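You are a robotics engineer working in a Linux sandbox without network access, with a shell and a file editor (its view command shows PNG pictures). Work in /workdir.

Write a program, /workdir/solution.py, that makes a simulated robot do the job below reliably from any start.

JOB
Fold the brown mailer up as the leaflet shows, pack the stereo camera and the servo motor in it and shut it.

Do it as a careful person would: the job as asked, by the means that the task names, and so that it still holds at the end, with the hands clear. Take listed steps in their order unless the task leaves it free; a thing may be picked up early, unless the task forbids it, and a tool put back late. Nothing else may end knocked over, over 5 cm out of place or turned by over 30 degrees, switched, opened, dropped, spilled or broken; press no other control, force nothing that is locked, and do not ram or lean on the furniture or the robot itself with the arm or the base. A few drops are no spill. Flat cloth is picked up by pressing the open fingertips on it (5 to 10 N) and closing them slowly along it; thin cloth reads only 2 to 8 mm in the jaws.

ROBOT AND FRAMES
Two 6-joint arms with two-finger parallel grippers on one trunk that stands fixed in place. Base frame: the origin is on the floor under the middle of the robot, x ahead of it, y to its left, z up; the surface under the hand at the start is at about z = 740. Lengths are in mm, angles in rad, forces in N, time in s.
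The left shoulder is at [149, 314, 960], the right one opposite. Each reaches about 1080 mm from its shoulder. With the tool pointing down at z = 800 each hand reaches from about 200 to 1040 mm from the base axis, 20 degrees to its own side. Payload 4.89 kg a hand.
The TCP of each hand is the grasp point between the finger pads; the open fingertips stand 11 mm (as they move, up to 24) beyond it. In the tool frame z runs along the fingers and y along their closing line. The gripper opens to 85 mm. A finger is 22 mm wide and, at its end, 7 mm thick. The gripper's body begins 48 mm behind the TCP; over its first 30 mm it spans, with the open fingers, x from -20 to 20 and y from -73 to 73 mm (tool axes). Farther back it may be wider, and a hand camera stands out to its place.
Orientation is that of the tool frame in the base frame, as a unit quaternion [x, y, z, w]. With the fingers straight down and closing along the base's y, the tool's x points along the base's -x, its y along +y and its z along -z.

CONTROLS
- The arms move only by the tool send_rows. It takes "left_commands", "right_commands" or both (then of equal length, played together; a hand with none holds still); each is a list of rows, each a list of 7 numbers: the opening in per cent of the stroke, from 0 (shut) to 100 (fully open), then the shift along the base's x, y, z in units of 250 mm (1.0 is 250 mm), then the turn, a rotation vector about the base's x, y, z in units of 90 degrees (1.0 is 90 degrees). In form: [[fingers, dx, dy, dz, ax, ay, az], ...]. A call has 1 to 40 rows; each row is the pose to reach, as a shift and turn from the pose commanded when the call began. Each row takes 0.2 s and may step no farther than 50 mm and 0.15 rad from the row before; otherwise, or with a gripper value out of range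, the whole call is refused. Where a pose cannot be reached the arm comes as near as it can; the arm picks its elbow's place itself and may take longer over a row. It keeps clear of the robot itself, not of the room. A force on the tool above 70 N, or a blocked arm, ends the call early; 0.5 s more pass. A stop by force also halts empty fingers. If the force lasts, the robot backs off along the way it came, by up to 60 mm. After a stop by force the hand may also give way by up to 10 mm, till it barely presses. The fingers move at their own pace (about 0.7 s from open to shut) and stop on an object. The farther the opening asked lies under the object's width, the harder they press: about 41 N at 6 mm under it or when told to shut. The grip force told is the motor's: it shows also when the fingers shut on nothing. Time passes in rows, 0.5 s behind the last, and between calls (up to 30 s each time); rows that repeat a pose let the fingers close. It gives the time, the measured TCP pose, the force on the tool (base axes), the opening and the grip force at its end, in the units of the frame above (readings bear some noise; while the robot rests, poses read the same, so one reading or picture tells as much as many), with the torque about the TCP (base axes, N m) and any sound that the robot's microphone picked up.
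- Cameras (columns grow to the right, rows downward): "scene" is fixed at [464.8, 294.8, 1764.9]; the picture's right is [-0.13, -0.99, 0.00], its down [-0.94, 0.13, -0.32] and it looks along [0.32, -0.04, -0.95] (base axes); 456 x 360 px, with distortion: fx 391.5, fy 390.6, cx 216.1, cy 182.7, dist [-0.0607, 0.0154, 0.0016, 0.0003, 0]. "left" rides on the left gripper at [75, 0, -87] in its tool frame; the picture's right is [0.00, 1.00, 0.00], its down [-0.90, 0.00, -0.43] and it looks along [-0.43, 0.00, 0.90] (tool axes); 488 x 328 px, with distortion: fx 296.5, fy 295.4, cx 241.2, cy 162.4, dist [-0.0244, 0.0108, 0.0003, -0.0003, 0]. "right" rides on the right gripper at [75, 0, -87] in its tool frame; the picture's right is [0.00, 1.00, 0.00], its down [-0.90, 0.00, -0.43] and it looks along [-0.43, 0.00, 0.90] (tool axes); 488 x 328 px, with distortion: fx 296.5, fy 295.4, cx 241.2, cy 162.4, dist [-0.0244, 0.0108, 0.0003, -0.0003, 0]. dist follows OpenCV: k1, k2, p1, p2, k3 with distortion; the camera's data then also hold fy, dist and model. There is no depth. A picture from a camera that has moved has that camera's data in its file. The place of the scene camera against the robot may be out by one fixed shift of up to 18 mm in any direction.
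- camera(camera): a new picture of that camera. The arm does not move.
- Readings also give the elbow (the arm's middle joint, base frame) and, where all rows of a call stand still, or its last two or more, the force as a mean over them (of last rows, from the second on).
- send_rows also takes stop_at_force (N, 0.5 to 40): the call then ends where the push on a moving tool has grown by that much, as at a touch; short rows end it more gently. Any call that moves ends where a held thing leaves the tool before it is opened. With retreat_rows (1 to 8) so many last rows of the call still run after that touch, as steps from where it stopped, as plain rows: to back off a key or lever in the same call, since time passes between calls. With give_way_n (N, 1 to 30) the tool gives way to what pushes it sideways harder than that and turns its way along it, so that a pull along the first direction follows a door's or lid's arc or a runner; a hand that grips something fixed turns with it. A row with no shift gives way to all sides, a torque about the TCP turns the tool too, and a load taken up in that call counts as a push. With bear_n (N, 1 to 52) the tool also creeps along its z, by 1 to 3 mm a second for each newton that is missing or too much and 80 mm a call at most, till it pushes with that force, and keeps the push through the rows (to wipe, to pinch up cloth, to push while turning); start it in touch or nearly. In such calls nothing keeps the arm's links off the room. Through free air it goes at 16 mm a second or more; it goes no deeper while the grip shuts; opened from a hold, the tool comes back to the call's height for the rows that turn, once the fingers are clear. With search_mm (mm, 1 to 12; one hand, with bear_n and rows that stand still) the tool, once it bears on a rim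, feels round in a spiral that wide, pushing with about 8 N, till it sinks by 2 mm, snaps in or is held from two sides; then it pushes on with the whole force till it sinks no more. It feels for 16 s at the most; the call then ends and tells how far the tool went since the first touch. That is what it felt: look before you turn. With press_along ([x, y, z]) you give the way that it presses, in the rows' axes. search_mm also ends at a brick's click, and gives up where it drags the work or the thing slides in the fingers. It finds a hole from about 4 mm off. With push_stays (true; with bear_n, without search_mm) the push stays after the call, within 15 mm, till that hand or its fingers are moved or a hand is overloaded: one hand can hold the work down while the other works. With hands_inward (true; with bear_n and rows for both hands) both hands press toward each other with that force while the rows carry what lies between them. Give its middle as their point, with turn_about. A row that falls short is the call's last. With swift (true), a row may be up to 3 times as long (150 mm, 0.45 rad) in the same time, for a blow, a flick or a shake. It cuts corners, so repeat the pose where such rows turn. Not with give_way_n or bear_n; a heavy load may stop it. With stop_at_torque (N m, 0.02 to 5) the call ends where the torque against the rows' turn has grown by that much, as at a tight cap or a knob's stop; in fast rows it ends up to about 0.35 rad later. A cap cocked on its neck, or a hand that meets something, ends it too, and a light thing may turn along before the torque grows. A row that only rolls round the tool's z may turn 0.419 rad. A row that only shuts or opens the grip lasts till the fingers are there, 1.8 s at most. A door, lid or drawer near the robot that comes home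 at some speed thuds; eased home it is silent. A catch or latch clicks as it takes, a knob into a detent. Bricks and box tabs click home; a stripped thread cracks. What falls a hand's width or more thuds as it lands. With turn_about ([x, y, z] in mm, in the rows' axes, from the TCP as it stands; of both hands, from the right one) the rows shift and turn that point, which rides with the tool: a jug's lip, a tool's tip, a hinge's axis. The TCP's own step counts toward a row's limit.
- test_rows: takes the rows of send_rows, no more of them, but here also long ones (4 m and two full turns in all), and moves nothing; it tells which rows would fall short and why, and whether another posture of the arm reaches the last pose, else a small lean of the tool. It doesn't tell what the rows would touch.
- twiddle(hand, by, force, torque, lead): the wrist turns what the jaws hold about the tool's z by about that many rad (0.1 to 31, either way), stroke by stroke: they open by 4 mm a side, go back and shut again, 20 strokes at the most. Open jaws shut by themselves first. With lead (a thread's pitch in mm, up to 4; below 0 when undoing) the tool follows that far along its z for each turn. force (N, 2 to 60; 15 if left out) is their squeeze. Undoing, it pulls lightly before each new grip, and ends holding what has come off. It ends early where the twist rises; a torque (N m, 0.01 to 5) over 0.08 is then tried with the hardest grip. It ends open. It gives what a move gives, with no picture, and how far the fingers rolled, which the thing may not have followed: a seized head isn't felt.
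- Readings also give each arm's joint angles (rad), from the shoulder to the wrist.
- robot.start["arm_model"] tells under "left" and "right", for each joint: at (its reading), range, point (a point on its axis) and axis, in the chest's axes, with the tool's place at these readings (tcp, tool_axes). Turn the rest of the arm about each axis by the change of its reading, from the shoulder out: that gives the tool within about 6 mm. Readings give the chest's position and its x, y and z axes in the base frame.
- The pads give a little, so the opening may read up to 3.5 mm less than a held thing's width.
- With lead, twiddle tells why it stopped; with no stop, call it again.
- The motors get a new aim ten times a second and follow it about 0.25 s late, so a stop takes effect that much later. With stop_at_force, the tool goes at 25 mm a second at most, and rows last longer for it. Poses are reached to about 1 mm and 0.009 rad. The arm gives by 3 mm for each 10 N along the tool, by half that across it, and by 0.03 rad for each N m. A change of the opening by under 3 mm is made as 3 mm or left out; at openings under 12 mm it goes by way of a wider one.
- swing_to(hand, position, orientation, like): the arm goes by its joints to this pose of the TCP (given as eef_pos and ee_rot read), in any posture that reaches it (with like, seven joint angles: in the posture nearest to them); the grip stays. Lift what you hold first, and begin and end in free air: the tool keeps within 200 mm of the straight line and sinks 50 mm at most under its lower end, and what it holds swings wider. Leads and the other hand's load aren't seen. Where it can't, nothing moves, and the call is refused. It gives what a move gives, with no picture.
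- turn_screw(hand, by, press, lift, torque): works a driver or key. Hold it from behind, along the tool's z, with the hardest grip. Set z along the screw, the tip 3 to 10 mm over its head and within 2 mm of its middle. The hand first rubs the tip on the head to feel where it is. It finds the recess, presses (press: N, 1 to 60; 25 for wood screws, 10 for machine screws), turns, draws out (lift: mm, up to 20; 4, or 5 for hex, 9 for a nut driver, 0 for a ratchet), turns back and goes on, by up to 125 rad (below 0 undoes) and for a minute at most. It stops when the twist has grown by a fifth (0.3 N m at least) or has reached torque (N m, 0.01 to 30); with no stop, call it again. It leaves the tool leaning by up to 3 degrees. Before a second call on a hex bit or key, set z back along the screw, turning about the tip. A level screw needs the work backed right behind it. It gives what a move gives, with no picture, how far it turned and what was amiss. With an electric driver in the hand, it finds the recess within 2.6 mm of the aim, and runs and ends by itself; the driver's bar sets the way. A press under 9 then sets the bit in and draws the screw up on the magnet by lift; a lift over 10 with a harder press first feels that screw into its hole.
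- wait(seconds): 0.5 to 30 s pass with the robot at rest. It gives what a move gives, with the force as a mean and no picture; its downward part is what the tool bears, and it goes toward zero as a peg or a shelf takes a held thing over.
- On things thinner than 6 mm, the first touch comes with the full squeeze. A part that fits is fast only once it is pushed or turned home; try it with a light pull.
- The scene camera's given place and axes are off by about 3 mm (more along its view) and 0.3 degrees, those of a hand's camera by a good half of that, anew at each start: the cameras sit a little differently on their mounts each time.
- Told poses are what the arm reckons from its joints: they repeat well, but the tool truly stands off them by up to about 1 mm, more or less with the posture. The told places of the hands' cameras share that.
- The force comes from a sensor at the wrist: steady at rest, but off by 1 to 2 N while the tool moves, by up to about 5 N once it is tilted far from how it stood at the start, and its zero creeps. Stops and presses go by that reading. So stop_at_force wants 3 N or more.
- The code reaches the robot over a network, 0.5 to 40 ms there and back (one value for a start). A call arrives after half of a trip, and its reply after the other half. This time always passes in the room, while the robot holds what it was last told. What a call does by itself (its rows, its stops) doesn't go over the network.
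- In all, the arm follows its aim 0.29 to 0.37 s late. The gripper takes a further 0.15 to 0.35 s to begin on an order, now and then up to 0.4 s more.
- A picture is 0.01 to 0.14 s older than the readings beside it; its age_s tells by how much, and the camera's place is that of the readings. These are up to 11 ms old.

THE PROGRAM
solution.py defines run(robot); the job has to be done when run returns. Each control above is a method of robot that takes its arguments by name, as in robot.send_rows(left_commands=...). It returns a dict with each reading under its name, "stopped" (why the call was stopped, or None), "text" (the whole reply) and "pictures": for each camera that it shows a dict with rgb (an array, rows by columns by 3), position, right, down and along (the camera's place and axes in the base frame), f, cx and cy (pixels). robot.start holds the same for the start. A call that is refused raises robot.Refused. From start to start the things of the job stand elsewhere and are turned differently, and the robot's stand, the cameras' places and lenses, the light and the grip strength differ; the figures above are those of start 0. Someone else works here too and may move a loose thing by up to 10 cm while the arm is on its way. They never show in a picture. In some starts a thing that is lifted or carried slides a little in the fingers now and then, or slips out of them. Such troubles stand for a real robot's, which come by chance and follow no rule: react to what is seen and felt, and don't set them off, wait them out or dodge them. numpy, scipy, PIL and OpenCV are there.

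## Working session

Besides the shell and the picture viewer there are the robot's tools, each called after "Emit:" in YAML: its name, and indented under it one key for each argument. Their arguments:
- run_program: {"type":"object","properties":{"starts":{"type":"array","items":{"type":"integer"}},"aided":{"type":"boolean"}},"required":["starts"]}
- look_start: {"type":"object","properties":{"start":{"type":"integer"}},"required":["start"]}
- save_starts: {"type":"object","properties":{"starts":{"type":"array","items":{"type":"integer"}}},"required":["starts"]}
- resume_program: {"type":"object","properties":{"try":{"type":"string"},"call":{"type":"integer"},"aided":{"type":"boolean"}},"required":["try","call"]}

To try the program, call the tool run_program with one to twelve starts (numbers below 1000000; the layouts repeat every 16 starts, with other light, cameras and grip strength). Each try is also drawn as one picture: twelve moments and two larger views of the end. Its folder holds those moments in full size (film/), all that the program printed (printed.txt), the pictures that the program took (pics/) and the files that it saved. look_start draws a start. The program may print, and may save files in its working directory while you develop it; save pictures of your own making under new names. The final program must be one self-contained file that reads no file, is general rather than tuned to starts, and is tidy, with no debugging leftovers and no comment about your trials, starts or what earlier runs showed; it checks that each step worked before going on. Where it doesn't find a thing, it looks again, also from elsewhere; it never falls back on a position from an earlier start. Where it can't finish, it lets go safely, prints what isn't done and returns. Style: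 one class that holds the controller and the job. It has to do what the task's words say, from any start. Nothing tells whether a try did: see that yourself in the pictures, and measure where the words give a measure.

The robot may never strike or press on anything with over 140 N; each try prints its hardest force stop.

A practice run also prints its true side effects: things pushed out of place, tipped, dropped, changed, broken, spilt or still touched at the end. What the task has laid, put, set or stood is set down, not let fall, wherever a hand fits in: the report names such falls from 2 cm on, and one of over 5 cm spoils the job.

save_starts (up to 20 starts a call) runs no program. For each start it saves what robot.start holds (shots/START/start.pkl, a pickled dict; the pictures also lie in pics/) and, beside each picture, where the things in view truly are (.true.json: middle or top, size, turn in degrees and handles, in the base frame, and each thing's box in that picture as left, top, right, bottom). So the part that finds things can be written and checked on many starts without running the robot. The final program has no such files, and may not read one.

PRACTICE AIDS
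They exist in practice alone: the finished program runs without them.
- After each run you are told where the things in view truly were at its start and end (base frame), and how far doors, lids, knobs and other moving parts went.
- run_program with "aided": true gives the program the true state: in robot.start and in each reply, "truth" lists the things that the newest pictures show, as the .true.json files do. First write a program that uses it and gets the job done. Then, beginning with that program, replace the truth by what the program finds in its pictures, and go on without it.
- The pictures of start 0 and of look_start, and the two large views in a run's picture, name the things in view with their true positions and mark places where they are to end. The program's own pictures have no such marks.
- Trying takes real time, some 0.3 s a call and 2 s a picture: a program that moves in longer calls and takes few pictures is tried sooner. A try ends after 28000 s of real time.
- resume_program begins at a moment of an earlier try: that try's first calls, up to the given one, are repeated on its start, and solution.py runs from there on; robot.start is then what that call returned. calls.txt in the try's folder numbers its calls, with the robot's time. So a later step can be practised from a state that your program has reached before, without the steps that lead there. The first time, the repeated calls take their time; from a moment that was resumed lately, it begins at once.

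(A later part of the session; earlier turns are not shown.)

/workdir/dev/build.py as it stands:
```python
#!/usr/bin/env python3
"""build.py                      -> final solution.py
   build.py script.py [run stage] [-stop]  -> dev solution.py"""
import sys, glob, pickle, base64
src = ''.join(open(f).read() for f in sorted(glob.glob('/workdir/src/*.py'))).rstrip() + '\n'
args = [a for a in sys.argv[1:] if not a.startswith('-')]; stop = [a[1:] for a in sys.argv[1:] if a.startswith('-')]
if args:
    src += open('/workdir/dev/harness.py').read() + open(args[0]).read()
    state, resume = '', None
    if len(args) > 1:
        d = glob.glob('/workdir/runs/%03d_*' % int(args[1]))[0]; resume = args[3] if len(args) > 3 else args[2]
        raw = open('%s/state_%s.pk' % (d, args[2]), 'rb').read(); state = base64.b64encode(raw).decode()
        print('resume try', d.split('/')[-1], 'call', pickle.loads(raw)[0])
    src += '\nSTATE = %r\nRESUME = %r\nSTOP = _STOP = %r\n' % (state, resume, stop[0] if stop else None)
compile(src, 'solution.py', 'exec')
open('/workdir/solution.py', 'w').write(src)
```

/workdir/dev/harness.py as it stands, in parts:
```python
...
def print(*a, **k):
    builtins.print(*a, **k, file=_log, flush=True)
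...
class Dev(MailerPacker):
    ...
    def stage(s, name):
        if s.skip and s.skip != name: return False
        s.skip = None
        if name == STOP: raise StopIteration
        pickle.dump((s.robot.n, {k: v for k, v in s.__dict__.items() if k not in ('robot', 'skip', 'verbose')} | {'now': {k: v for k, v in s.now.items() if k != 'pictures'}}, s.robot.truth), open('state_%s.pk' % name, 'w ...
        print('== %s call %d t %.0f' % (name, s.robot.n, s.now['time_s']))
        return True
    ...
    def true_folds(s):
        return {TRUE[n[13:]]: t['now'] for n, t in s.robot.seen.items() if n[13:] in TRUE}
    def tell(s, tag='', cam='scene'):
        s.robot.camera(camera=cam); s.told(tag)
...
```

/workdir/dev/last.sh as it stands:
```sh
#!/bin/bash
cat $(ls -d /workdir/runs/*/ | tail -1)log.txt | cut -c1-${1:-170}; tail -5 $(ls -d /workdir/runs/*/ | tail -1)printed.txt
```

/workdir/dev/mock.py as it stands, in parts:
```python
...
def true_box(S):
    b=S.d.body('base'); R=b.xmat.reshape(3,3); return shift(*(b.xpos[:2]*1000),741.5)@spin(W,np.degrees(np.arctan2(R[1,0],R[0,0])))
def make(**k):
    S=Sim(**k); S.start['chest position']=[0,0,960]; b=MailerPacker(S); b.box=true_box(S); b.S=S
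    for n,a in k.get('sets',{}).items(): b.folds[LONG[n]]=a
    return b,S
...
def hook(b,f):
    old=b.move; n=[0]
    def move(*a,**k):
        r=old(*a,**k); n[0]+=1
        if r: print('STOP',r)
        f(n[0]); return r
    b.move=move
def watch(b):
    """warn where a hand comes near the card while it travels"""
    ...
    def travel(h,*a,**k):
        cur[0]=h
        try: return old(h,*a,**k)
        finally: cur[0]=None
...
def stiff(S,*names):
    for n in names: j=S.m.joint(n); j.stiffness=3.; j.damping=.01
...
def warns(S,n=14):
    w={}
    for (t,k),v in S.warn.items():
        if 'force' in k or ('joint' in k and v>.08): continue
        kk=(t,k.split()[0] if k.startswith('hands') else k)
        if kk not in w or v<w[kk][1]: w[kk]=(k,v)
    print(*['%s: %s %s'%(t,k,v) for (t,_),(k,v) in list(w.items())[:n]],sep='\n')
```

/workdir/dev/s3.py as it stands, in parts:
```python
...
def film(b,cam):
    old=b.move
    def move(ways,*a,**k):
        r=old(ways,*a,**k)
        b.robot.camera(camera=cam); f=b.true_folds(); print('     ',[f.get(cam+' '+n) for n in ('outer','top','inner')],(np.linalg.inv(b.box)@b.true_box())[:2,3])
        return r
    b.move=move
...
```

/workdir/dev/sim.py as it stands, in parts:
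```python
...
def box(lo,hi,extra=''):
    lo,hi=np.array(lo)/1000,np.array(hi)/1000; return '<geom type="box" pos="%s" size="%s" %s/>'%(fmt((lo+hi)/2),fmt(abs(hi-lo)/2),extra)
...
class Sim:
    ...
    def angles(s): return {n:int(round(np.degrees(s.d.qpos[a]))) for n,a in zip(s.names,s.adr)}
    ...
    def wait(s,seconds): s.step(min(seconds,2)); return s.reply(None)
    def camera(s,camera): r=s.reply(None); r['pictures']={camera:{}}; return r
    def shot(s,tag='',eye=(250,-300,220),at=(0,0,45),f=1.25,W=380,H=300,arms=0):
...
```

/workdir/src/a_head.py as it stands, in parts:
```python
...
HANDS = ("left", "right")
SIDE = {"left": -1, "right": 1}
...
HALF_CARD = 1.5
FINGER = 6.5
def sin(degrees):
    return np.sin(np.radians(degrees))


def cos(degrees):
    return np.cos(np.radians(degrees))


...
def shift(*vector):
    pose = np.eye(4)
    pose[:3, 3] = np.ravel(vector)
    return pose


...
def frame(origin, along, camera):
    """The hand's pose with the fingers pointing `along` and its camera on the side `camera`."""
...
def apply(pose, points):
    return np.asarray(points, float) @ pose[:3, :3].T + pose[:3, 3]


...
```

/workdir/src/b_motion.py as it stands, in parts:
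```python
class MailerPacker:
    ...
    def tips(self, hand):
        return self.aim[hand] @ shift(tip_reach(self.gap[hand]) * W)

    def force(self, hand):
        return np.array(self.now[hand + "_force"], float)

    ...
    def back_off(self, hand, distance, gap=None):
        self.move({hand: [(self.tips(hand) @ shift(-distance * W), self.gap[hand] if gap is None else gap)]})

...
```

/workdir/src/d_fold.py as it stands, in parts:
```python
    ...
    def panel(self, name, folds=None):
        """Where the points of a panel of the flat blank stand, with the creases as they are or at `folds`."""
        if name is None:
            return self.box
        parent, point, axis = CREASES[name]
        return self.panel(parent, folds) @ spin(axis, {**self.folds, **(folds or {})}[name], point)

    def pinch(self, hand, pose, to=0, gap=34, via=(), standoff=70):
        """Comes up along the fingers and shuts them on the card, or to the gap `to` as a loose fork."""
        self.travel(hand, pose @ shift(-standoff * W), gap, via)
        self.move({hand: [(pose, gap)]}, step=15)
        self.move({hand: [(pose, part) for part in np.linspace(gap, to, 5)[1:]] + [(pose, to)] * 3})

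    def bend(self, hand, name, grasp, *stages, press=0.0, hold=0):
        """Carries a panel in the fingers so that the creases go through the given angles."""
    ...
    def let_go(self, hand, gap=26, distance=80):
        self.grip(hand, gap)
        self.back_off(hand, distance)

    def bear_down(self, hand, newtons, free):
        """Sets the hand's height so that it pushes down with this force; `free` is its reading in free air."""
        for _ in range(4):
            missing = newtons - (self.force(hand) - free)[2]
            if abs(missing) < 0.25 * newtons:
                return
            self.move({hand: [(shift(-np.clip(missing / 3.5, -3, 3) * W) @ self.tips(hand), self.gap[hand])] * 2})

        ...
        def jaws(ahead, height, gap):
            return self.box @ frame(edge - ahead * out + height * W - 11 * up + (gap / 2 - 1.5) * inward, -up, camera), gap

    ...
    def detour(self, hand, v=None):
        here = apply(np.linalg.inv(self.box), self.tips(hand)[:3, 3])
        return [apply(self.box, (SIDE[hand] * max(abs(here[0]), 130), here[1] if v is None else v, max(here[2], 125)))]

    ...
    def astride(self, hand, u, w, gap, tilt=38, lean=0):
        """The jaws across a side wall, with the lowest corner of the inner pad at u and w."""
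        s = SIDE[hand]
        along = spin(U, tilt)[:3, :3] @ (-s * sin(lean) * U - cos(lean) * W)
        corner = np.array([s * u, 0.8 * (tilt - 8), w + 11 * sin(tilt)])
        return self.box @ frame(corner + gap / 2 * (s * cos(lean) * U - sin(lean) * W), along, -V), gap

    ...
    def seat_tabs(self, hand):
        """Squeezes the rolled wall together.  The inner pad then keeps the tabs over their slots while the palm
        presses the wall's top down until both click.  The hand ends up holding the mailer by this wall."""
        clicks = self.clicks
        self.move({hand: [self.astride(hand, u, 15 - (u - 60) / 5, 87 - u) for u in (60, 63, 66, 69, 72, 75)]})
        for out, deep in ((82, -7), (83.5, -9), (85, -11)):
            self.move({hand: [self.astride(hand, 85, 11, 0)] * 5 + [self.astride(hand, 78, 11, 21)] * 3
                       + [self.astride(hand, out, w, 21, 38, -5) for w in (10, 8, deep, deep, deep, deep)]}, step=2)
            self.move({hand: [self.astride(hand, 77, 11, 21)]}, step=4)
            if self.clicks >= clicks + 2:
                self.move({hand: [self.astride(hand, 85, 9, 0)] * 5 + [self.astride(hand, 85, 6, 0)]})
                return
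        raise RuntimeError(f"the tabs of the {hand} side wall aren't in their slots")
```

```bash
cd /workdir
python - <<'E'
s=open('src/d_fold.py').read()
i=s.index('        for out, deep in')
s=s[:i]+'''        for out, deep in ((82.5, -13), (83.5, -17), (85, -20)):
            self.move({hand: [self.astride(hand, 85, 11, 0)] * 5 + [self.astride(hand, 78, 11, 21)] * 3
                       + [self.astride(hand, out, w, 21, 38, -5) for w in (10, 8, deep, deep, deep)]}, step=2)
            self.move({hand: [self.astride(hand, 77, 11, 21)]}, step=5)
            if self.clicks >= clicks + 2:
                self.move({hand: [self.astride(hand, 85, 9, 0)] * 5 + [self.astride(hand, 85, 6, 0)]})
                return
        raise RuntimeError(f"the tabs of the {hand} side wall aren't in their slots")
'''
open('src/d_fold.py','w').write(s)
open('src/f_shut.py','w').write('''
    # ------------------------------------------------------------------ shutting

    def press_side(self, hand):
        """Holds the mailer down by the outer edge of a side wall's top, clear of the lid."""
        s = SIDE[hand]
        pose = self.box @ frame((s * (89.5 + 5.5 * cos(20)), -20, 60.5 - 5.5 * sin(20)), (-s * sin(20), 0, -cos(20)), s * U)
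        self.travel(hand, shift(40 * W) @ pose, 0, self.detour(hand, -40))
        self.move({hand: [(shift(4 * W) @ pose, 0)]}, step=15)
        free = self.force(hand)
        self.move({hand: [(shift(-8 * W) @ pose, 0)] * 2}, step=3)
        self.bear_down(hand, 22, free)

    def fold_wing(self, hand):
        """Bends the wing forward from above, then squeezes it flat against the lid so that it stays square."""
        s, wing = SIDE[hand], hand + " wing"
        grasp = frame((s * 107, 182, 0), (-s * sin(15), -cos(15), 0), s * U)
        self.pinch(hand, self.panel(wing) @ grasp, 6, via=self.detour(hand), standoff=55)
        self.bend(hand, wing, grasp, {wing: 112}, hold=3)
        self.bend(hand, wing, grasp, {wing: 58})
        self.let_go(hand, 20, 55)

        def clamp(u, gap, behind=2.0):
            return self.panel("lid") @ frame((s * u, 177, gap / 2 - HALF_CARD - behind), (-s * sin(60), -cos(60), 0), V), gap

        self.travel(hand, *clamp(135, 40, 7))
        self.move({hand: [clamp(100, 40, 7), clamp(70, 38, 4), clamp(50, 35)]}, step=6)
        self.move({hand: [clamp(48, gap, 0) for gap in (30, 26, 22, 18, 14)] + [clamp(48, 10, 0)] * 12})
        self.move({hand: [clamp(48, gap) for gap in (18, 26, 34)] + [clamp(70, 38, 4), clamp(125, 40, 7)]}, step=12)
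        self.folds[wing] = 87

    def fold_tuck_flap(self, hand):
        grasp = frame((25 * SIDE[hand], 248, 0), -V, SIDE[hand] * U)
        self.pinch(hand, self.panel("tuck") @ grasp, 0, standoff=45,
                   via=[apply(self.box, (140 * SIDE[hand], 54, 235))])
        self.bend(hand, "tuck", grasp, {"tuck": 40, "lid": -22}, {"tuck": 88, "lid": -25}, hold=6)
        self.bend(hand, "tuck", grasp, {"tuck": 47, "lid": -5})
        self.let_go(hand, 20, 45)

    def on_lid(self, hand, lid, clear=0.0, reach=85):
        """The shut fingertips, upright, on the outside of the lid."""
        spot = apply(self.panel("lid", {"lid": lid}), (0, 113 + reach, -HALF_CARD - clear))
        return self.box @ frame(apply(np.linalg.inv(self.box), spot) + FINGER * V, -W, SIDE[hand] * U), 0

    def over_corner(self, hand, lid, tuck, clear=0.0):
        """One fingertip on the lid and one on the tuck flap, with their crease between the jaws."""
        folds = {"lid": lid, "tuck": tuck}
        back = apply(self.panel("lid", folds), (0, 195, -HALF_CARD - clear))
        front = apply(self.panel("tuck", folds), (0, 243, -HALF_CARD - clear))
        across = self.box[:3, 0]
        return frame((back + front) / 2, np.cross(across, front - back), SIDE[hand] * across), np.linalg.norm(front - back)

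    def shut_lid(self, hand):
        """Lowers the lid till the wings are in, then steers the tuck flap behind the front wall and presses the lid down."""
        start, _ = self.on_lid(hand, self.folds["lid"], 30)
        self.travel(hand, shift(75 * W) @ start, 0, [self.tips(hand)[:3, 3] + 25 * W])
        self.move({hand: [(start, 0)]}, step=15)
        self.move({hand: [self.on_lid(hand, lid) for lid in (*range(-5, 66, 5), 65, 65, 65, 65)]}, step=8)
        self.move({hand: [self.on_lid(hand, 45), self.on_lid(hand, 30, 25)]}, step=12)
        self.travel(hand, *self.over_corner(hand, 32, 47, 14))
        self.move({hand: [self.over_corner(hand, lid, tuck) for lid, tuck in zip(np.linspace(32, 52, 14), np.linspace(47, 114, 14))]
                   + [self.over_corner(hand, 52, 114)] * 3})
        self.move({hand: [self.over_corner(hand, lid, tuck) for lid, tuck in
                          ((55, 114), (58, 114), (61, 113), (64, 111), (67, 108), (70, 104), (72, 101))]}, step=4)

        def one_tip(lid, lean, gap):
            spot = apply(self.panel("lid", {"lid": lid}), (0, 195, -HALF_CARD))
            ahead = self.box[:3, :3] @ (0, -cos(lean), -sin(lean))
            return frame(spot + gap / 2 * ahead, np.cross(self.box[:3, 0], ahead), SIDE[hand] * self.box[:3, 0]), gap

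        self.move({hand: [one_tip(73, 25, 45), one_tip(76, 12, 50), one_tip(80, 0, 50), one_tip(90, -8, 50)]}, step=4)
        self.folds.update(lid=90, tuck=90)

    def press_lid(self, hand):
        top, _ = self.on_lid(hand, 90, 0, 100)
        self.move({hand: [(shift(18 * W) @ self.tips(hand), self.gap[hand])] + [(shift(18 * W) @ top, 0)] * 4})
        self.move({hand: [(shift(-5 * W) @ top, 0)] * 15}, step=4)
        self.move({hand: [(shift(60 * W) @ top, 0)]}, step=10)
''')
E
cat > dev/t3.py <<'E'
import sys; sys.path.insert(0,'/workdir/dev')
from mock import *
b,S=make(c=(420,15),yaw=-90,mu=.7,mut=.45,keep=.58,sets=dict(fw=89,bw=89,rfe=89,rbe=89,lfe=89,lbe=89,row=90,low=90,liw=90,riw=90,rwt=90,lwt=90)); watch(b); stiff(S,'fw','bw')
S.m.body('base').mass+=.12
view={'eye':(330,-420,300),'at':(0,0,110),'f':1.15,'arms':0}
def sh(t):
    S.shot(t,**view); a=S.angles(); D=np.linalg.inv(b.box)@true_box(S)
    print(t,[a[k] for k in ('l','tf','llw','rlw')],D[:2,3],'%.0f'%np.degrees(np.arctan2(D[1,0],D[0,0])),*['%s%s g%.0f'%(h[0],(b.box[:3,:3].T@b.force(h)).round(0),b.now[h+'_finger_gap']) for h in HANDS if np.linalg.norm(b.force(h))>.7])
def hk(k):
    if k in SH: sh('m%d'%k)
    S.tag='m%d'%(k+1)
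SH=range(5,60)
hook(b,hk)
try:
    b.press_side('left'); b.fold_wing('right'); b.press_side('right'); b.back_off('left',70); b.fold_wing('left'); b.fold_tuck_flap('left'); b.shut_lid('left'); b.press_lid('left')
finally:
    S.frames=[S.frames[i] for i in range(len(S.frames)) if i in (2,3,8,9,10) or i>=len(S.frames)-19]
    S.film(cols=6); warns(S,30)
E
python dev/t3.py 2>&1 | tail -90 | cut -c1-110
```

```text
m5 [0, 0, 0, 0] [-0.3  0.2] 0 l[ 0. -1. 24.] g0
m6 [0, 0, 0, 0] [-0.2  0. ] 0 l[ 0.  0. 23.] g0
m7 [3, 0, 0, 111] [ 0.8 -3.3] -1 l[-2. -4. 23.] g0 r[ 4. -1.  2.] g6
m8 [0, 0, 0, 57] [ 1.1 -3.9] -2 l[ 0.  1. 22.] g0
m9 [0, 0, 0, 58] [ 1.1 -3.9] -2 l[ 0. -1. 23.] g0
m10 [0, 0, 0, 58] [ 1.1 -3.9] -2 l[ 0. -1. 23.] g0
m11 [0, 0, 0, 58] [ 1.1 -4.1] -2 l[ 0. -0. 22.] g0
m12 [-5, 0, 0, 135] [ 0.9 -4.6] -2 l[-3. -5. 22.] g0 r[ 3. -0.  1.] g35
m13 [-4, 0, 0, 167] [ 1.3 -5.1] -2 l[-4. -4. 22.] g0 r[ 5. -1.  3.] g10
m14 [0, 0, 0, 91] [ 1.5 -5.4] -2 l[ 0. -4. 23.] g0
m15 [0, 0, 0, 91] [ 1.6 -6.1] -3 l[ 0.  1. 22.] g0
m16 [0, 0, 0, 91] [ 1.6 -6.3] -3 l[ 0. -0. 22.] g0
m17 [0, 0, 0, 91] [ 1.6 -6.3] -3 l[ 0.  1. 22.] g0 r[ 2.  2. 21.] g0
m18 [0, 0, 0, 91] [ 1.6 -6.3] -3 r[ 0.  3. 24.] g0
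m19 [0, 0, 0, 91] [ 1.6 -6.3] -3 r[ 0.  2. 24.] g0
m20 [0, 0, 0, 91] [ 1.6 -6.3] -3 r[-0.  2. 24.] g0
m21 [0, 0, 0, 91] [ 1.6 -6.3] -3 r[-0.  1. 24.] g0
m22 [-2, 0, 105, 91] [ 1.6 -6.4] -3 l[ 1. -1.  3.] g7 r[-0. -1. 24.] g0
m23 [-1, 0, 54, 91] [ 1.6 -6.4] -3 l[ 1. -0.  0.] g6 r[-0. -1. 24.] g0
m24 [0, 0, 55, 91] [ 1.6 -6.4] -3 r[-0. -0. 24.] g0
m25 [0, 0, 55, 91] [ 1.6 -6.4] -3 r[-0. -0. 24.] g0
m26 [0, 0, 55, 91] [ 1.6 -6.4] -3 r[-0.  0. 24.] g0
m27 [-2, 0, 132, 91] [ 1.6 -6.4] -3 l[-3. -0.  0.] g35 r[ 3. -1. 24.] g0
m28 [-1, 0, 168, 91] [ 1.6 -6.3] -3 l[-1. -1. -0.] g11 r[ 1. -0. 24.] g0
m29 [0, 0, 92, 91] [ 1.5 -6.3] -3 r[-0.  0. 24.] g0
m30 [0, 0, 92, 91] [ 1.5 -6.3] -3 r[-0.  0. 24.] g0
m31 [0, 0, 92, 91] [ 1.5 -6.3] -3 r[-0.  0. 24.] g0
m32 [-3, 3, 92, 91] [ 1.7 -6.7] -3 l[-1. -0.  1.] g3 r[-0.  1. 24.] g0
m33 [-22, 89, 92, 91] [ 1.5 -7.2] -2 l[-1. -3. -3.] g2 r[-0.  1. 24.] g0
m34 [-8, 51, 92, 91] [ 1.5 -7.2] -2 l[-4.  0.  2.] g2 r[ 0.  1. 24.] g0
m35 [-2, 45, 92, 91] [ 1.5 -7.2] -2 r[-0.  1. 24.] g0
m36 [1, 46, 92, 91] [ 1.5 -7.2] -2 r[-0.  1. 24.] g0
m37 [1, 46, 92, 91] [ 1.5 -7.2] -2 r[-0.  1. 24.] g0
m38 [1, 46, 92, 91] [ 1.5 -7.2] -2 r[-0.  1. 24.] g0
m39 [60, 46, 92, 91] [ 1.5 -7.3] -2 l[-0.  0.  1.] g0 r[-0.  0. 24.] g0
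m40 [32, 46, 92, 91] [ 1.5 -7.2] -2 r[-0.  0. 24.] g0
m41 [32, 46, 92, 91] [ 1.5 -7.2] -2 r[-0.  0. 24.] g0
m42 [64, 117, 92, 91] [ 1.4 -6.5] -3 l[-4. -8.  5.] g30 r[ 1.  1. 24.] g0
m43 [85, 97, 92, 91] [ 1.4 -6.4] -3 l[-4. -6.  1.] g33 r[ 1.  1. 24.] g0
m44 [89, 90, 92, 91] [ 1.4 -6.4] -3 l[-1.  0.  1.] g50 r[-0.  1. 24.] g0
m45 [89, 90, 92, 91] [ 1.4 -6.4] -3 r[-0.  1. 24.] g0
m46 [92, 87, 92, 91] [ 1.3 -6.4] -3 l[-0. -0.  1.] g0 r[-0.  0. 24.] g0
m47 [92, 87, 92, 91] [ 1.3 -6.4] -3 r[-0.  0. 24.] g0
m7: touch right coupler tf 3.18
m12: touch right link l 0.86
m13: touch right link l 0.42
m14: touch right link l 0.67
m28: touch left link l 5.36
m29: touch left link l 4.75
m41: travel left 7.57
```

```bash
cd /workdir && python - <<'E'
s=open('src/f_shut.py').read()
s=s.replace("self.pinch(hand, self.panel(wing) @ grasp, 6, via","self.pinch(hand, self.panel(wing) @ grasp, 0, via")
s=s.replace("np.linspace(32, 52, 14), np.linspace(47, 114, 14))","np.linspace(32, 50, 14), np.linspace(47, 118, 14))").replace("self.over_corner(hand, 52, 114)] * 3","self.over_corner(hand, 50, 118)] * 3")
s=s.replace("((55, 114), (58, 114), (61, 113), (64, 111), (67, 108), (70, 104), (72, 101))","((54, 118), (58, 118), (61, 117), (64, 114), (67, 110), (70, 106), (72, 102))")
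open('src/f_shut.py','w').write(s)
E
cat > dev/s5.py <<'E'
def look(b,tag,cam='scene'):
    b.tell(tag,cam); b.box=b.true_box()
def film(b,cam):
    old=b.move
    def move(ways,*a,**k):
        r=old(ways,*a,**k)
        b.robot.camera(camera=cam); f=b.true_folds(); print('     ',b.robot.n,[f.get(n) for n in ('lid','tuck','left wing','right wing')],(np.linalg.inv(b.box)@b.true_box())[:2,3])
        return r
    b.move=move
def script(b):
    b.verbose=True
    if b.stage('lpress'):
        look(b,''); b.folds.update(front=90,back=90); b.press_side('left')
    if b.stage('rwing'):
        film(b,'right'); b.fold_wing('right'); del b.move
    b.verbose=False
    if b.stage('rpress'):
        look(b,''); b.press_side('right'); b.back_off('left',70)
    if b.stage('lwing'):
        look(b,''); b.fold_wing('left')
    b.verbose=True
    if b.stage('tuck'):
        look(b,''); film(b,'left'); b.fold_tuck_flap('left'); del b.move
    if b.stage('shut'):
        look(b,''); film(b,'left'); b.shut_lid('left'); del b.move
    if b.stage('press'):
        film(b,'left'); b.press_lid('left'); del b.move
        b.back_off('right',80); b.robot.wait(seconds=10); b.tell('end','left'); b.tell('end')
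E
python dev/t3.py 2>&1 | tail -18 | cut -c1-110; python dev/build.py dev/s5.py 37 end lpress
```

```text
m36 [1, 46, 92, 91] [-0.2 -2.6] -2 r[ 0.  0. 22.] g0
m37 [1, 46, 92, 91] [-0.2 -2.6] -2 r[ 0.  0. 22.] g0
m38 [1, 46, 92, 91] [-0.2 -2.6] -2 r[ 0.  0. 22.] g0
m39 [62, 46, 92, 91] [-0.2 -2.6] -2 l[-0.  0.  1.] g0 r[ 0.  0. 22.] g0
m40 [33, 46, 92, 91] [-0.2 -2.6] -2 r[ 0.  0. 22.] g0
m41 [33, 46, 92, 91] [-0.2 -2.6] -2 r[ 0.  0. 22.] g0
m42 [61, 111, 92, 91] [-0.2 -2.4] -2 l[-2. -6.  4.] g28 r[ 0. -1. 22.] g0
m43 [81, 94, 92, 91] [-0.1 -2.4] -2 l[-3. -4.  1.] g33 r[ 0. -0. 22.] g0
m44 [89, 90, 92, 91] [-0.1 -2.4] -2 l[-1.  0.  1.] g50 r[ 0. -0. 22.] g0
m45 [90, 89, 92, 91] [-0.1 -2.4] -2 r[ 0. -0. 22.] g0
m46 [92, 87, 92, 91] [-0.2 -2.4] -2 r[ 0. -0. 22.] g0
m47 [92, 87, 92, 91] [-0.2 -2.4] -2 r[ 0. -0. 22.] g0
m12: touch right link l 1.45
m13: touch right link l 0.36
m14: touch right link l 0.39
m28: touch left link l 4.81
m29: touch left link l 3.43
m41: travel left 6.02
resume try 037_start11 call 204
```

Emit:
resume_program:
  try: "037_start11"
  call: 204
  aided: true

```text
start 11: the program ran to its end; ended at 598 s after 85 calls; force stops 0; side effects: parts mailer flap is still touched; picture: runs/038_start11/film.png
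truly, at the start (base frame, mm): brown mailer middle [726.0, 93.0, 741.0], turned -52.0 degrees; stereo camera middle [968.0, -101.0, 750.0], turned -35.0 degrees; brown mailer inside top [730.0, 95.0, 743.0], turned -52.0 degrees; servo motor middle [513.0, 191.0, 749.0], turned 97.0 degrees; brown mailer left inner wall middle [613.0, 236.0, 741.0], turned to 0.0 degrees (shut 90.0, open 0.0); brown mailer left wall top middle [633.0, 211.0, 741.0], turned to 0.0 degrees (shut 90.0, open 0.0); mailer leaflet middle [787.0, -260.0, 873.0], turned 180.0 degrees; stapler arm middle [309.0, -340.0, 781.0], turned to -0.0 degrees (shut 0.0, open 9.0); brown mailer left outer wall middle [653.0, 185.0, 741.0], turned to -0.0 degrees (shut 90.0, open 0.0); brown mailer left front ear middle [595.0, 127.0, 741.0], turned to -0.0 degrees (shut 90.0, open 0.0); brown mailer left back ear middle [723.0, 229.0, 741.0], turned to 0.0 degrees (shut 90.0, open 0.0); stapler middle [310.0, -340.0, 756.0], turned 160.0 degrees; brown mailer right front ear middle [730.0, -44.0, 741.0], turned to -0.0 degrees (shut 90.0, open 0.0); brown mailer left lid wing middle [795.0, 273.0, 741.0], turned to 0.0 degrees (shut 90.0, open 0.0); brown mailer front wall middle [661.0, 41.0, 741.0], turned to 0.0 degrees (shut 90.0, open 0.0); wiring chart middle [790.0, -466.0, 880.0], turned 0.0 degrees
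truly, at the end (base frame, mm): brown mailer middle [420.0, 12.0, 741.0], turned -90.0 degrees; stereo camera middle [968.0, -101.0, 750.0], turned -35.0 degrees; servo motor middle [245.0, 10.0, 749.0], turned 180.0 degrees; brown mailer tuck flap middle [361.0, 13.0, 861.0], turned to 33.1 degrees (shut 90.0, open 0.0); brown mailer lid middle [430.0, 12.0, 831.0], turned to 54.3 degrees (shut 90.0, open 0.0); brown mailer right lid wing middle [417.0, -63.0, 813.0], turned to 94.0 degrees (shut 90.0, open 0.0); brown mailer right wall top middle [420.0, -73.0, 801.0], turned to 88.4 degrees (shut 90.0, open 0.0); brown mailer left lid wing middle [418.0, 88.0, 813.0], turned to 94.8 degrees (shut 90.0, open 0.0); brown mailer front wall middle [366.0, 13.0, 771.0], turned to 90.0 degrees (shut 90.0, open 0.0); brown mailer right outer wall middle [419.0, -76.0, 771.0], turned to 89.5 degrees (shut 90.0, open 0.0); brown mailer left wall top middle [420.0, 98.0, 801.0], turned to 88.2 degrees (shut 90.0, open 0.0); brown mailer left front ear middle [390.0, 98.0, 770.0], turned to 89.5 degrees (shut 90.0, open 0.0); brown mailer left inner wall middle [420.0, 94.0, 772.0], turned to 91.1 degrees (shut 90.0, open 0.0); brown mailer back wall middle [473.0, 12.0, 771.0], turned to 90.8 degrees (shut 90.0, open 0.0); brown mailer left outer wall middle [420.0, 101.0, 771.0], turned to 89.5 degrees (shut 90.0, open 0.0); stapler arm middle [309.0, -340.0, 781.0], turned to -0.0 degrees (shut 0.0, open 9.0)
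truly, parts that move: brown mailer left inner wall turns from 90 (shut) to 0 (open) degrees: 0 at the start, 0 to 138.5 on the way, 91.1 at the end; brown mailer left wall top turns from 90 (shut) to 0 (open) degrees: 0 at the start, 0 to 91.9 on the way, 88.2 at the end; stapler arm turns from 0 (shut) to 9 (open) degrees: -0 at the start, -0 to -0 on the way, -0 at the end; brown mailer left outer wall turns from 90 (shut) to 0 (open) degrees: -0 at the start, -0 to 90.5 on the way, 89.5 at the end; brown mailer left front ear turns from 90 (shut) to 0 (open) degrees: -0 at the start, -0 to 90 on the way, 89.5 at the end; brown mailer left back ear turns from 90 (shut) to 0 (open) degrees: 0 at the start, 0 to 90 on the way, 89.5 at the end; brown mailer right front ear turns from 90 (shut) to 0 (open) degrees: -0 at the start, -0 to 90.2 on the way, 90 at the end; brown mailer left lid wing turns from 90 (shut) to 0 (open) degrees: 0 at the start, -1.9 to 169.2 on the way, 94.8 at the end
```

```bash
cd /workdir && dev/last.sh 110
```

```text
== lpress call 204 t 447
  T  lbe89 lfe89 li89 lo89 lt89 rbe89 rfe89 ri90 ro89 rt88 | d [-0.  0.] 0 z741 tilt0  L[ 3. -1. -0.] g24.4/0
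   m206 [-94.7 -20.   98.6] L[-0. -1. -1.] g0.0/19
   m207 [-94.7 -20.   62.6] L[ 0. -1. -1.] g0.0/19
   m208 [-94.7 -20.   50.6] L[-1. -4. 18.] g0.0/16
== rwing call 208 t 454
   m209 [121.2  54.  181.1] R[0. 0. 0.] g34.4/0 L[-1. -5. 19.] g0.0/17
      210 [-1.2, -0.0, -1.4, 0.1] [-0.  0.]
   m211 [107.  54. 128.] R[-0. -0.  0.] g34.4/0 L[-1. -4. 18.] g0.0/17
      212 [-1.2, -0.0, -1.4, 0.1] [0. 1.]
   m213 [107.  54. 128.] R[0. 1. 1.] g2.8/21 L[-1. -4. 18.] g0.0/16
      214 [0.9, -0.0, -1.4, 0.3] [0. 1.]
   m215 [ 65.8  26.2 128. ] R[ 2. -1.  2.] g2.8/21 L[-1. -3. 18.] g0.0/15
      216 [0.0, -0.0, -1.4, 111.8] [-0.  0.]
   m217 [ 92.9  28.6 128. ] R[0. 1. 1.] g3.1/22 L[-1. -2. 17.] g0.0/17
      218 [0.1, -0.0, -1.4, 58.0] [0. 1.]
   m219 [ 92.9  28.6 128. ] R[-1. -0.  0.] g19.9/0 L[-1. -3. 18.] g0.0/16
      220 [0.2, -0.0, -1.4, 57.6] [0. 1.]
   m221 [100.4  16.5 181.1] R[-0.  0. -0.] g19.9/0 L[-1. -2. 17.] g0.0/16
      222 [0.2, -0.0, -1.4, 57.6] [0. 1.]
   m223 [135.   42.5 123. ] R[0. 3. 1.] g40.0/0 L[-1. -2. 18.] g0.0/16
      224 [0.2, None, -1.4, 57.6] [0. 1.]
   m225 [ 50.  40. 123.] R[2. 2. 1.] g33.9/0 L[-2. -3. 18.] g0.0/15
      226 [-0.5, -0.0, -1.4, 134.7] [0. 1.]
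   m227 [ 48.   50.5 123. ] R[0. 3. 1.] g10.1/1 L[-1. -2. 17.] g0.0/16
      228 [-0.1, -0.0, -1.4, 167.7] [0. 1.]
   m229 [125.   42.5 123. ] R[1. 2. 1.] g38.4/0 L[-1. -2. 17.] g0.0/16
      230 [-1.5, None, -1.4, 94.2] [0. 1.]
== rpress call 230 t 490
  T  f89 lbe89 lfe89 li89 lo90 lt89 ri90 ro89 rt88 rw94 | d [0. 1.] 0 z741 tilt0  L[-1. -2. 17.] g0.0/16 R[1. 
== lwing call 235 t 500
  T  f89 lbe89 lfe89 li89 lo89 lt89 ri90 ro90 rt88 rw94 | d [0. 0.] 0 z741 tilt0  L[ 0. -1. -2.] g0.0/19 R[ 1.
== tuck call 247 t 532
  T  b90 f89 lbe89 li90 lo89 lt89 lw95 ri90 ro90 rt88 rw94 | d [0. 0.] 0 z741 tilt0  L[ 1. -3. -3.] g38.9/0 R[
   m249 [-25.  54. 239.] L[-0. -0. -0.] g33.6/0 R[ 2.  1. 17.] g0.0/16
      250 [-1.4, -0.0, 95.0, 94.1] [0. 0.]
   m251 [-25.  54. 194.] L[-0. -0.  0.] g33.6/0 R[ 2.  1. 17.] g0.0/16
      252 [-1.4, -0.0, 95.0, 94.1] [0. 0.]
   m253 [-25.  54. 194.] L[-0. -0.  2.] g2.8/21 R[ 2.  1. 17.] g0.0/16
      254 [0.2, -0.0, 95.0, 94.1] [0. 0.]
   m255 [-25.   71.  167.6] L[ 5. -2.  6.] g3.1/21 R[ 2.  2. 16.] g0.0/16
      256 [-16.4, 84.7, 95.0, 94.0] [-1.  1.]
   m257 [-25.   42.7 185.8] L[3. 0. 2.] g3.1/22 R[ 3.  1. 16.] g0.0/16
      258 [-3.2, 46.6, 95.0, 94.0] [-1.  1.]
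   m259 [-25.   42.7 185.8] L[ 4. -0. -0.] g19.9/0 R[ 3.  1. 16.] g0.0/16
      260 [-3.3, 43.9, 95.0, 94.0] [-1.  1.]
   m261 [-25.   12.6 219.2] L[ 3. -0. -0.] g19.9/0 R[ 3.  1. 16.] g0.0/16
      262 [-3.3, 43.9, 95.0, 94.0] [-1.  1.]
== shut call 262 t 554
  T  b89 f89 li90 lt89 lw95 l-3 rfe90 ri90 ro90 rt88 rw94 t43 | d [-1.  1.] -1 z741 tilt0  L[ 3. -0. -0.] g19.
   m264 [  0.   99.3 215.9] L[-0. -0. -0.] g0.0/20 R[ 2.  1. 17.] g0.0/16
      265 [-3.3, 43.9, 95.0, 94.0] [ 0. -0.]
   m266 [  0.   99.3 140.9] L[0. 0. 0.] g0.0/21 R[ 2.  1. 16.] g0.0/16
      267 [-3.3, 43.9, 94.9, 94.0] [ 0. -0.]
   m268 [  0.  -15.9  96.3] L[-0.  0.  2.] g0.0/21 R[ 2.  1. 16.] g0.0/16
      269 [61.6, 43.8, 94.9, 94.0] [-0. -1.]
   m270 [  0.   40.9 145.9] L[-0. -0. -0.] g0.0/20 R[ 2.  1. 16.] g0.0/16
      271 [31.5, 43.8, 94.9, 94.0] [-0. -1.]
   m272 [  0.    0.1 152.2] L[-3.  1. -1.] g56.3/0 R[ 3.  1. 15.] g0.0/16
      273 [31.5, 43.8, 94.9, 94.0] [-0. -1.]
   m274 [  0.  -20.3 107.2] L[ 2. -1.  2.] g27.2/0 R[ 2.  2. 16.] g0.0/16
      275 [65.3, 44.1, 94.8, 94.0] [0. 2.]
   m276 [ -0.  -36.5  75.9] L[ 3. -1.  1.] g32.5/0 R[ 2.  2. 16.] g0.0/16
      277 [85.5, 43.9, 94.8, 94.0] [-1.  2.]
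   m278 [ -0.  -52.8  64. ] L[-0.  1.  6.] g51.2/2 R[ 2.  2. 16.] g0.0/16
      279 [86.3, 37.2, 94.8, 94.0] [-1.  2.]
== press call 279 t 578
   m280 [  0.  -39.5  78.5] L[ 0. -0.  1.] g0.0/22 R[ 1.  1. 16.] g0.0/16
      281 [79.5, 41.3, 94.8, 94.0] [0.1 5. ]
   m282 [  0.  -39.5  55.5] L[-3. -3. 16.] g0.0/16 R[ 1.  2. 15.] g0.0/16
      283 [88.5, 15.4, 94.8, 94.0] [0.1 5. ]
   m284 [  0.  -39.5 120.5] L[ 0.  0. -1.] g0.0/21 R[ 1.  1. 15.] g0.0/16
      285 [54.5, 31.1, 94.8, 94.0] [0.1 5. ]
   m286 [123.3 -18.9 125.8] R[ 1.  1. -0.] g0.0/21
  T end b90 f90 lfe89 li91 lo89 lt88 lw94 l54 ri90 ro89 rt88 rw94 t33 | d [0.1 5. ] -1 z741 tilt0  R[ 1.  1. -
  T end b90 f90 lbe89 lfe89 li91 lo89 lt88 lw94 l54 ro89 rt88 rw94 t33 | d [0.1 5. ] -1 z741 tilt0  R[ 1.  1. 
== end call 289 t 587
```

```bash
cd /workdir && python - <<'E'
s=open('src/f_shut.py').read()
i=s.index('    def on_lid(')
s=s[:i]+'''    def on_card(self, name, v, lid, tuck=90):
        """A point on the outside of the lid or the tuck flap, in the mailer's frame."""
        return apply(np.linalg.inv(self.box) @ self.panel(name, {"lid": lid, "tuck": tuck}), (0, v, -HALF_CARD))

    def fingertips(self, hand, back, front):
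        """The hand with the inner edges of its fingertips at these two points."""
        return self.box @ frame((back + front) / 2, np.cross(U, front - back), SIDE[hand] * U), np.linalg.norm(front - back)

    def shut_lid(self, hand):
        """The front finger folds the tuck flap into the jaws; both fingers carry it down behind the front wall;
        then the front finger lets go and the back one takes the lid the rest of the way."""
        def folding(tuck, gap):
            front = self.on_card("tuck", 259, 0, tuck)
            return self.fingertips(hand, front + gap * np.array([0, cos(30), -sin(30)]), front)

        def carrying(lid, tuck, deep):
            return self.fingertips(hand, self.on_card("lid", 217.5 - deep, lid), self.on_card("tuck", 217.5 + deep, lid, tuck))

        def finishing(lid, lean, gap):
            back = self.on_card("lid", 192, lid)
            return self.fingertips(hand, back, back + gap * np.array([0, -cos(lean), -sin(lean)]))

        pose, gap = folding(25, 60)
        self.travel(hand, shift(30 * W) @ pose, gap, [self.tips(hand)[:3, 3] + 25 * W])
        self.move({hand: [(pose, gap)]}, step=12)
        self.move({hand: [folding(tuck, min(60, 60 - 0.45 * (tuck - 90))) for tuck in range(30, 121, 5)] + [carrying(0, 120, 41.5)] * 3})
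        self.move({hand: [carrying(lid, 120, 41.5 - lid * 0.27) for lid in range(3, 52, 3)]})
        self.move({hand: [carrying(lid, tuck, 27) for lid, tuck in ((55, 120), (58, 119), (61, 117), (64, 114), (67, 110), (70, 106), (72, 103))]}, step=4)
        self.move({hand: [finishing(73, 25, 48), finishing(76, 12, 55), finishing(80, 0, 55), finishing(90, -8, 55)]}, step=4)
        self.folds.update(lid=90, tuck=90)

    def press_lid(self, hand):
        top = self.box @ frame(self.on_card("lid", 207, 90), -W, SIDE[hand] * U)
        self.move({hand: [(shift(18 * W) @ self.tips(hand), self.gap[hand])] + [(shift(18 * W) @ top, 0)] * 4})
        self.move({hand: [(shift(-5 * W) @ top, 0)] * 15}, step=4)
        self.move({hand: [(shift(60 * W) @ top, 0)]}, step=10)
'''
open('src/f_shut.py','w').write(s)
E
python dev/t3.py 2>&1 | tail -18 | cut -c1-110; python dev/build.py dev/s5.py 38 shut
```

```text
m33 [-23, 88, 92, 91] [-0.2 -2.6] -2 l[-3. -1.  1.] g2 r[ 0.  1. 22.] g0
m34 [-6, 48, 92, 91] [-0.2 -2.6] -2 l[-4. -0.  2.] g2 r[ 1.  0. 22.] g0
m35 [-1, 45, 92, 91] [-0.2 -2.6] -2 r[ 0.  1. 22.] g0
m36 [1, 46, 92, 91] [-0.2 -2.6] -2 r[ 0.  0. 22.] g0
m37 [1, 46, 92, 91] [-0.2 -2.6] -2 r[ 0.  0. 22.] g0
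m38 [1, 46, 92, 91] [-0.2 -2.6] -2 r[ 0.  0. 22.] g0
m39 [16, 127, 92, 91] [-0.2 -2.6] -2 l[ 0. -2.  7.] g45 r[ 0.  1. 22.] g0
m40 [59, 117, 92, 91] [-0.1 -2.5] -2 l[-2. -4.  3.] g31 r[ 0. -0. 22.] g0
m41 [77, 102, 92, 91] [-0.1 -2.5] -2 l[-1. -3.  1.] g36 r[ 0. -0. 22.] g0
m42 [89, 90, 92, 91] [-0.1 -2.5] -2 l[-1.  0.  1.] g55 r[ 0. -0. 22.] g0
m43 [87, 91, 92, 91] [-0.1 -2.5] -2 r[ 0. -0. 22.] g0
m44 [92, 87, 92, 91] [-0.2 -2.5] -2 l[-0. -0.  1.] g0 r[ 0. -0. 22.] g0
m45 [89, 90, 92, 91] [-0.2 -2.5] -2 r[ 0. -0. 22.] g0
m12: touch right link l 1.45
m13: touch right link l 0.36
m14: touch right link l 0.39
m28: touch left link l 4.81
m29: touch left link l 3.43
resume try 038_start11 call 262
```

Emit:
resume_program:
  try: "038_start11"
  call: 262
  aided: true

```text
start 11: the program ran to its end; ended at 595 s after 23 calls; force stops 0; side effects: none; picture: runs/039_start11/film.png
truly, at the start (base frame, mm): brown mailer middle [726.0, 93.0, 741.0], turned -52.0 degrees; stereo camera middle [968.0, -101.0, 750.0], turned -35.0 degrees; brown mailer inside top [730.0, 95.0, 743.0], turned -52.0 degrees; servo motor middle [513.0, 191.0, 749.0], turned 97.0 degrees; brown mailer left inner wall middle [613.0, 236.0, 741.0], turned to 0.0 degrees (shut 90.0, open 0.0); brown mailer left wall top middle [633.0, 211.0, 741.0], turned to 0.0 degrees (shut 90.0, open 0.0); mailer leaflet middle [787.0, -260.0, 873.0], turned 180.0 degrees; stapler arm middle [309.0, -340.0, 781.0], turned to -0.0 degrees (shut 0.0, open 9.0); brown mailer left outer wall middle [653.0, 185.0, 741.0], turned to -0.0 degrees (shut 90.0, open 0.0); brown mailer left front ear middle [595.0, 127.0, 741.0], turned to -0.0 degrees (shut 90.0, open 0.0); brown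 mailer left back ear middle [723.0, 229.0, 741.0], turned to 0.0 degrees (shut 90.0, open 0.0); stapler middle [310.0, -340.0, 756.0], turned 160.0 degrees; brown mailer right front ear middle [730.0, -44.0, 741.0], turned to -0.0 degrees (shut 90.0, open 0.0); brown mailer left lid wing middle [795.0, 273.0, 741.0], turned to 0.0 degrees (shut 90.0, open 0.0); brown mailer front wall middle [661.0, 41.0, 741.0], turned to 0.0 degrees (shut 90.0, open 0.0); wiring chart middle [790.0, -466.0, 880.0], turned 0.0 degrees
truly, at the end (base frame, mm): brown mailer middle [410.0, 14.0, 741.0], turned -85.0 degrees; stereo camera middle [968.0, -101.0, 750.0], turned -35.0 degrees; servo motor middle [245.0, 10.0, 749.0], turned 180.0 degrees; brown mailer lid middle [411.0, 14.0, 798.0], turned to 91.4 degrees (shut 90.0, open 0.0); brown mailer right wall top middle [417.0, -71.0, 801.0], turned to 88.6 degrees (shut 90.0, open 0.0); brown mailer front wall middle [356.0, 10.0, 771.0], turned to 89.3 degrees (shut 90.0, open 0.0); brown mailer tuck flap middle [359.0, 10.0, 770.0], turned to 88.2 degrees (shut 90.0, open 0.0); brown mailer left wall top middle [403.0, 99.0, 801.0], turned to 89.1 degrees (shut 90.0, open 0.0); brown mailer right outer wall middle [417.0, -74.0, 771.0], turned to 89.5 degrees (shut 90.0, open 0.0); brown mailer right lid wing middle [417.0, -61.0, 777.0], turned to 94.0 degrees (shut 90.0, open 0.0); brown mailer right inner wall middle [417.0, -67.0, 772.0], turned to 90.7 degrees (shut 90.0, open 0.0); brown mailer left lid wing middle [405.0, 89.0, 777.0], turned to 94.9 degrees (shut 90.0, open 0.0); brown mailer left front ear middle [373.0, 97.0, 770.0], turned to 89.5 degrees (shut 90.0, open 0.0); brown mailer left inner wall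 middle [404.0, 95.0, 772.0], turned to 90.2 degrees (shut 90.0, open 0.0); brown mailer back wall middle [463.0, 18.0, 771.0], turned to 91.1 degrees (shut 90.0, open 0.0); brown mailer left outer wall middle [403.0, 102.0, 771.0], turned to 89.5 degrees (shut 90.0, open 0.0)
truly, parts that move: brown mailer left inner wall turns from 90 (shut) to 0 (open) degrees: 0 at the start, 0 to 90.2 on the way, 90.2 at the end; brown mailer left wall top turns from 90 (shut) to 0 (open) degrees: 0 at the start, 0 to 89.5 on the way, 89.1 at the end; stapler arm turns from 0 (shut) to 9 (open) degrees: -0 at the start, -0 to -0 on the way, -0 at the end; brown mailer left outer wall turns from 90 (shut) to 0 (open) degrees: -0 at the start, -0 to 90.4 on the way, 89.5 at the end; brown mailer left front ear turns from 90 (shut) to 0 (open) degrees: -0 at the start, -0 to 89.5 on the way, 89.5 at the end; brown mailer left back ear turns from 90 (shut) to 0 (open) degrees: 0 at the start, 0 to 89.5 on the way, 89.5 at the end; brown mailer right front ear turns from 90 (shut) to 0 (open) degrees: -0 at the start, -0 to 90 on the way, 90 at the end; brown mailer left lid wing turns from 90 (shut) to 0 (open) degrees: 0 at the start, -1.4 to 169.2 on the way, 94.9 at the end
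```

```bash
cd /workdir && dev/last.sh 110
```

```text
== shut call 262 t 554
  T  b89 f89 lo89 lt89 lw95 l-3 rfe90 ri90 ro90 rt88 rw94 t43 | d [-1.  1.] -1 z741 tilt0  L[ 3. -0. -0.] g19.
   m264 [  0.   63.8 216.7] L[-3. -0. -1.] g59.9/0 R[ 3.  1. 16.] g0.0/16
      265 [-3.3, 43.9, 94.9, 94.0] [ 0. -0.]
   m266 [  0.   63.8 186.7] L[-2.  1. -1.] g59.9/0 R[ 3.  1. 16.] g0.0/16
      267 [-3.3, 43.9, 94.9, 94.0] [ 0. -0.]
   m268 [  0.   36.4 133. ] L[-3. -1.  2.] g44.8/2 R[ 3.  2. 16.] g0.0/16
      269 [1.3, 116.4, 94.9, 94.0] [ 0. -0.]
   m270 [  0.  -18.9 103. ] L[1. 2. 2.] g32.5/5 R[ 1. -0. 15.] g0.0/16
      271 [44.8, 126.4, 94.9, 94.0] [-2.1 -5. ]
   m272 [  0.  -34.2  74.5] L[ 2. -3.  2.] g37.2/1 R[ 1.  0. 15.] g0.0/16
      273 [68.2, 111.1, 94.9, 94.0] [-2.1 -5. ]
   m274 [  0.  -52.2  64.3] L[-0. -0.  2.] g55.7/1 R[ 1. -0. 16.] g0.0/16
      275 [88.0, 91.6, 94.9, 94.0] [-2.1 -5. ]
== press call 275 t 574
   m276 [ -0.  -40.   78.5] L[-0. -0. -0.] g0.0/20 R[ 2.  0. 15.] g0.0/17
      277 [88.2, 91.4, 94.9, 94.0] [-2.1 -5. ]
   m278 [ -0.  -40.   55.5] L[-0.  0.  2.] g0.0/21 R[ 1. -0. 15.] g0.0/16
      279 [91.4, 88.2, 94.9, 94.0] [-2.1 -5. ]
   m280 [ -0.  -40.  120.5] L[ 0. -0. -1.] g0.0/21 R[ 2.  0. 15.] g0.0/16
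      281 [91.4, 88.2, 94.9, 94.0] [-2.1 -5. ]
   m282 [123.3 -18.9 125.8] R[0. 0. 0.] g0.0/21
  T end b91 f89 lfe89 li90 lo89 lt89 lw94 l91 ri90 ro89 rt88 rw94 t88 | d [-2.1 -5. ] 4 z741 tilt0 
  T end b91 f89 lfe89 li90 lo89 lt89 lw94 l91 ri90 ro89 rt88 rw94 t88 | d [-2.1 -5. ] 4 z741 tilt0 
== end call 285 t 585
```

```bash
cd /workdir
python dev/mont.py pics/m.png 3 1.0 runs/039_start11/pics/*left.png runs/039_start11/pics/*scene.png 2>/dev/null; ls runs/039_start11/pics/*.png | wc -l; cat dev/mont.py dev/cam.py; python dev/mont.py pics/m.png 3 0.9 $(ls runs/039_start11/pics/*.png | sed -n '4,7p;11,12p')
```

```text
13
import sys
from PIL import Image,ImageDraw
def mont(files,out,cols=3,scale=1.0):
    ims=[Image.open(f).convert('RGB') for f in files]
    ims=[i.resize((int(i.width*scale),int(i.height*scale)),Image.LANCZOS) for i in ims]
    W=max(i.width for i in ims);H=max(i.height for i in ims);rows=-(-len(ims)//cols)
    M=Image.new('RGB',(W*cols,H*rows))
    for k,(i,f) in enumerate(zip(ims,files)):
        ImageDraw.Draw(i).text((3,3),f.split('/')[-1],fill=(255,255,0)); M.paste(i,((k%cols)*W,(k//cols)*H))
    M.save(out)
if __name__=='__main__': mont(sys.argv[4:],sys.argv[1],int(sys.argv[2]),float(sys.argv[3]))
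import numpy as np, json, cv2
from PIL import Image
def load(f):
    d=json.load(open(f.replace('.png','.json'))); d={k:(np.array(v) if isinstance(v,list) else v) for k,v in d.items()}; d['rgb']=np.array(Image.open(f).convert('RGB')); return d
def project(c,P):
    d=np.asarray(P,float)-c['position']; z=d@c['along']; x=d@c['right']/z; y=d@c['down']/z
    k1,k2,p1,p2,k3=c['dist']; r2=x*x+y*y; k=1+k1*r2+k2*r2*r2+k3*r2**3
    return np.stack([c['cx']+c['f']*(x*k+2*p1*x*y+p2*(r2+2*x*x)),c['cy']+c['fy']*(y*k+p1*(r2+2*y*y)+2*p2*x*y)],-1)
def rect(c,o,X,Y,u0,u1,v0,v1,s):
    u,v=np.meshgrid(np.arange(u0,u1,1/s),np.arange(v1,v0,-1/s))
    px=project(c,o+u[...,None]*X+v[...,None]*Y).astype(np.float32)
    return cv2.remap(c['rgb'],px[...,0],px[...,1],cv2.INTER_CUBIC)
```

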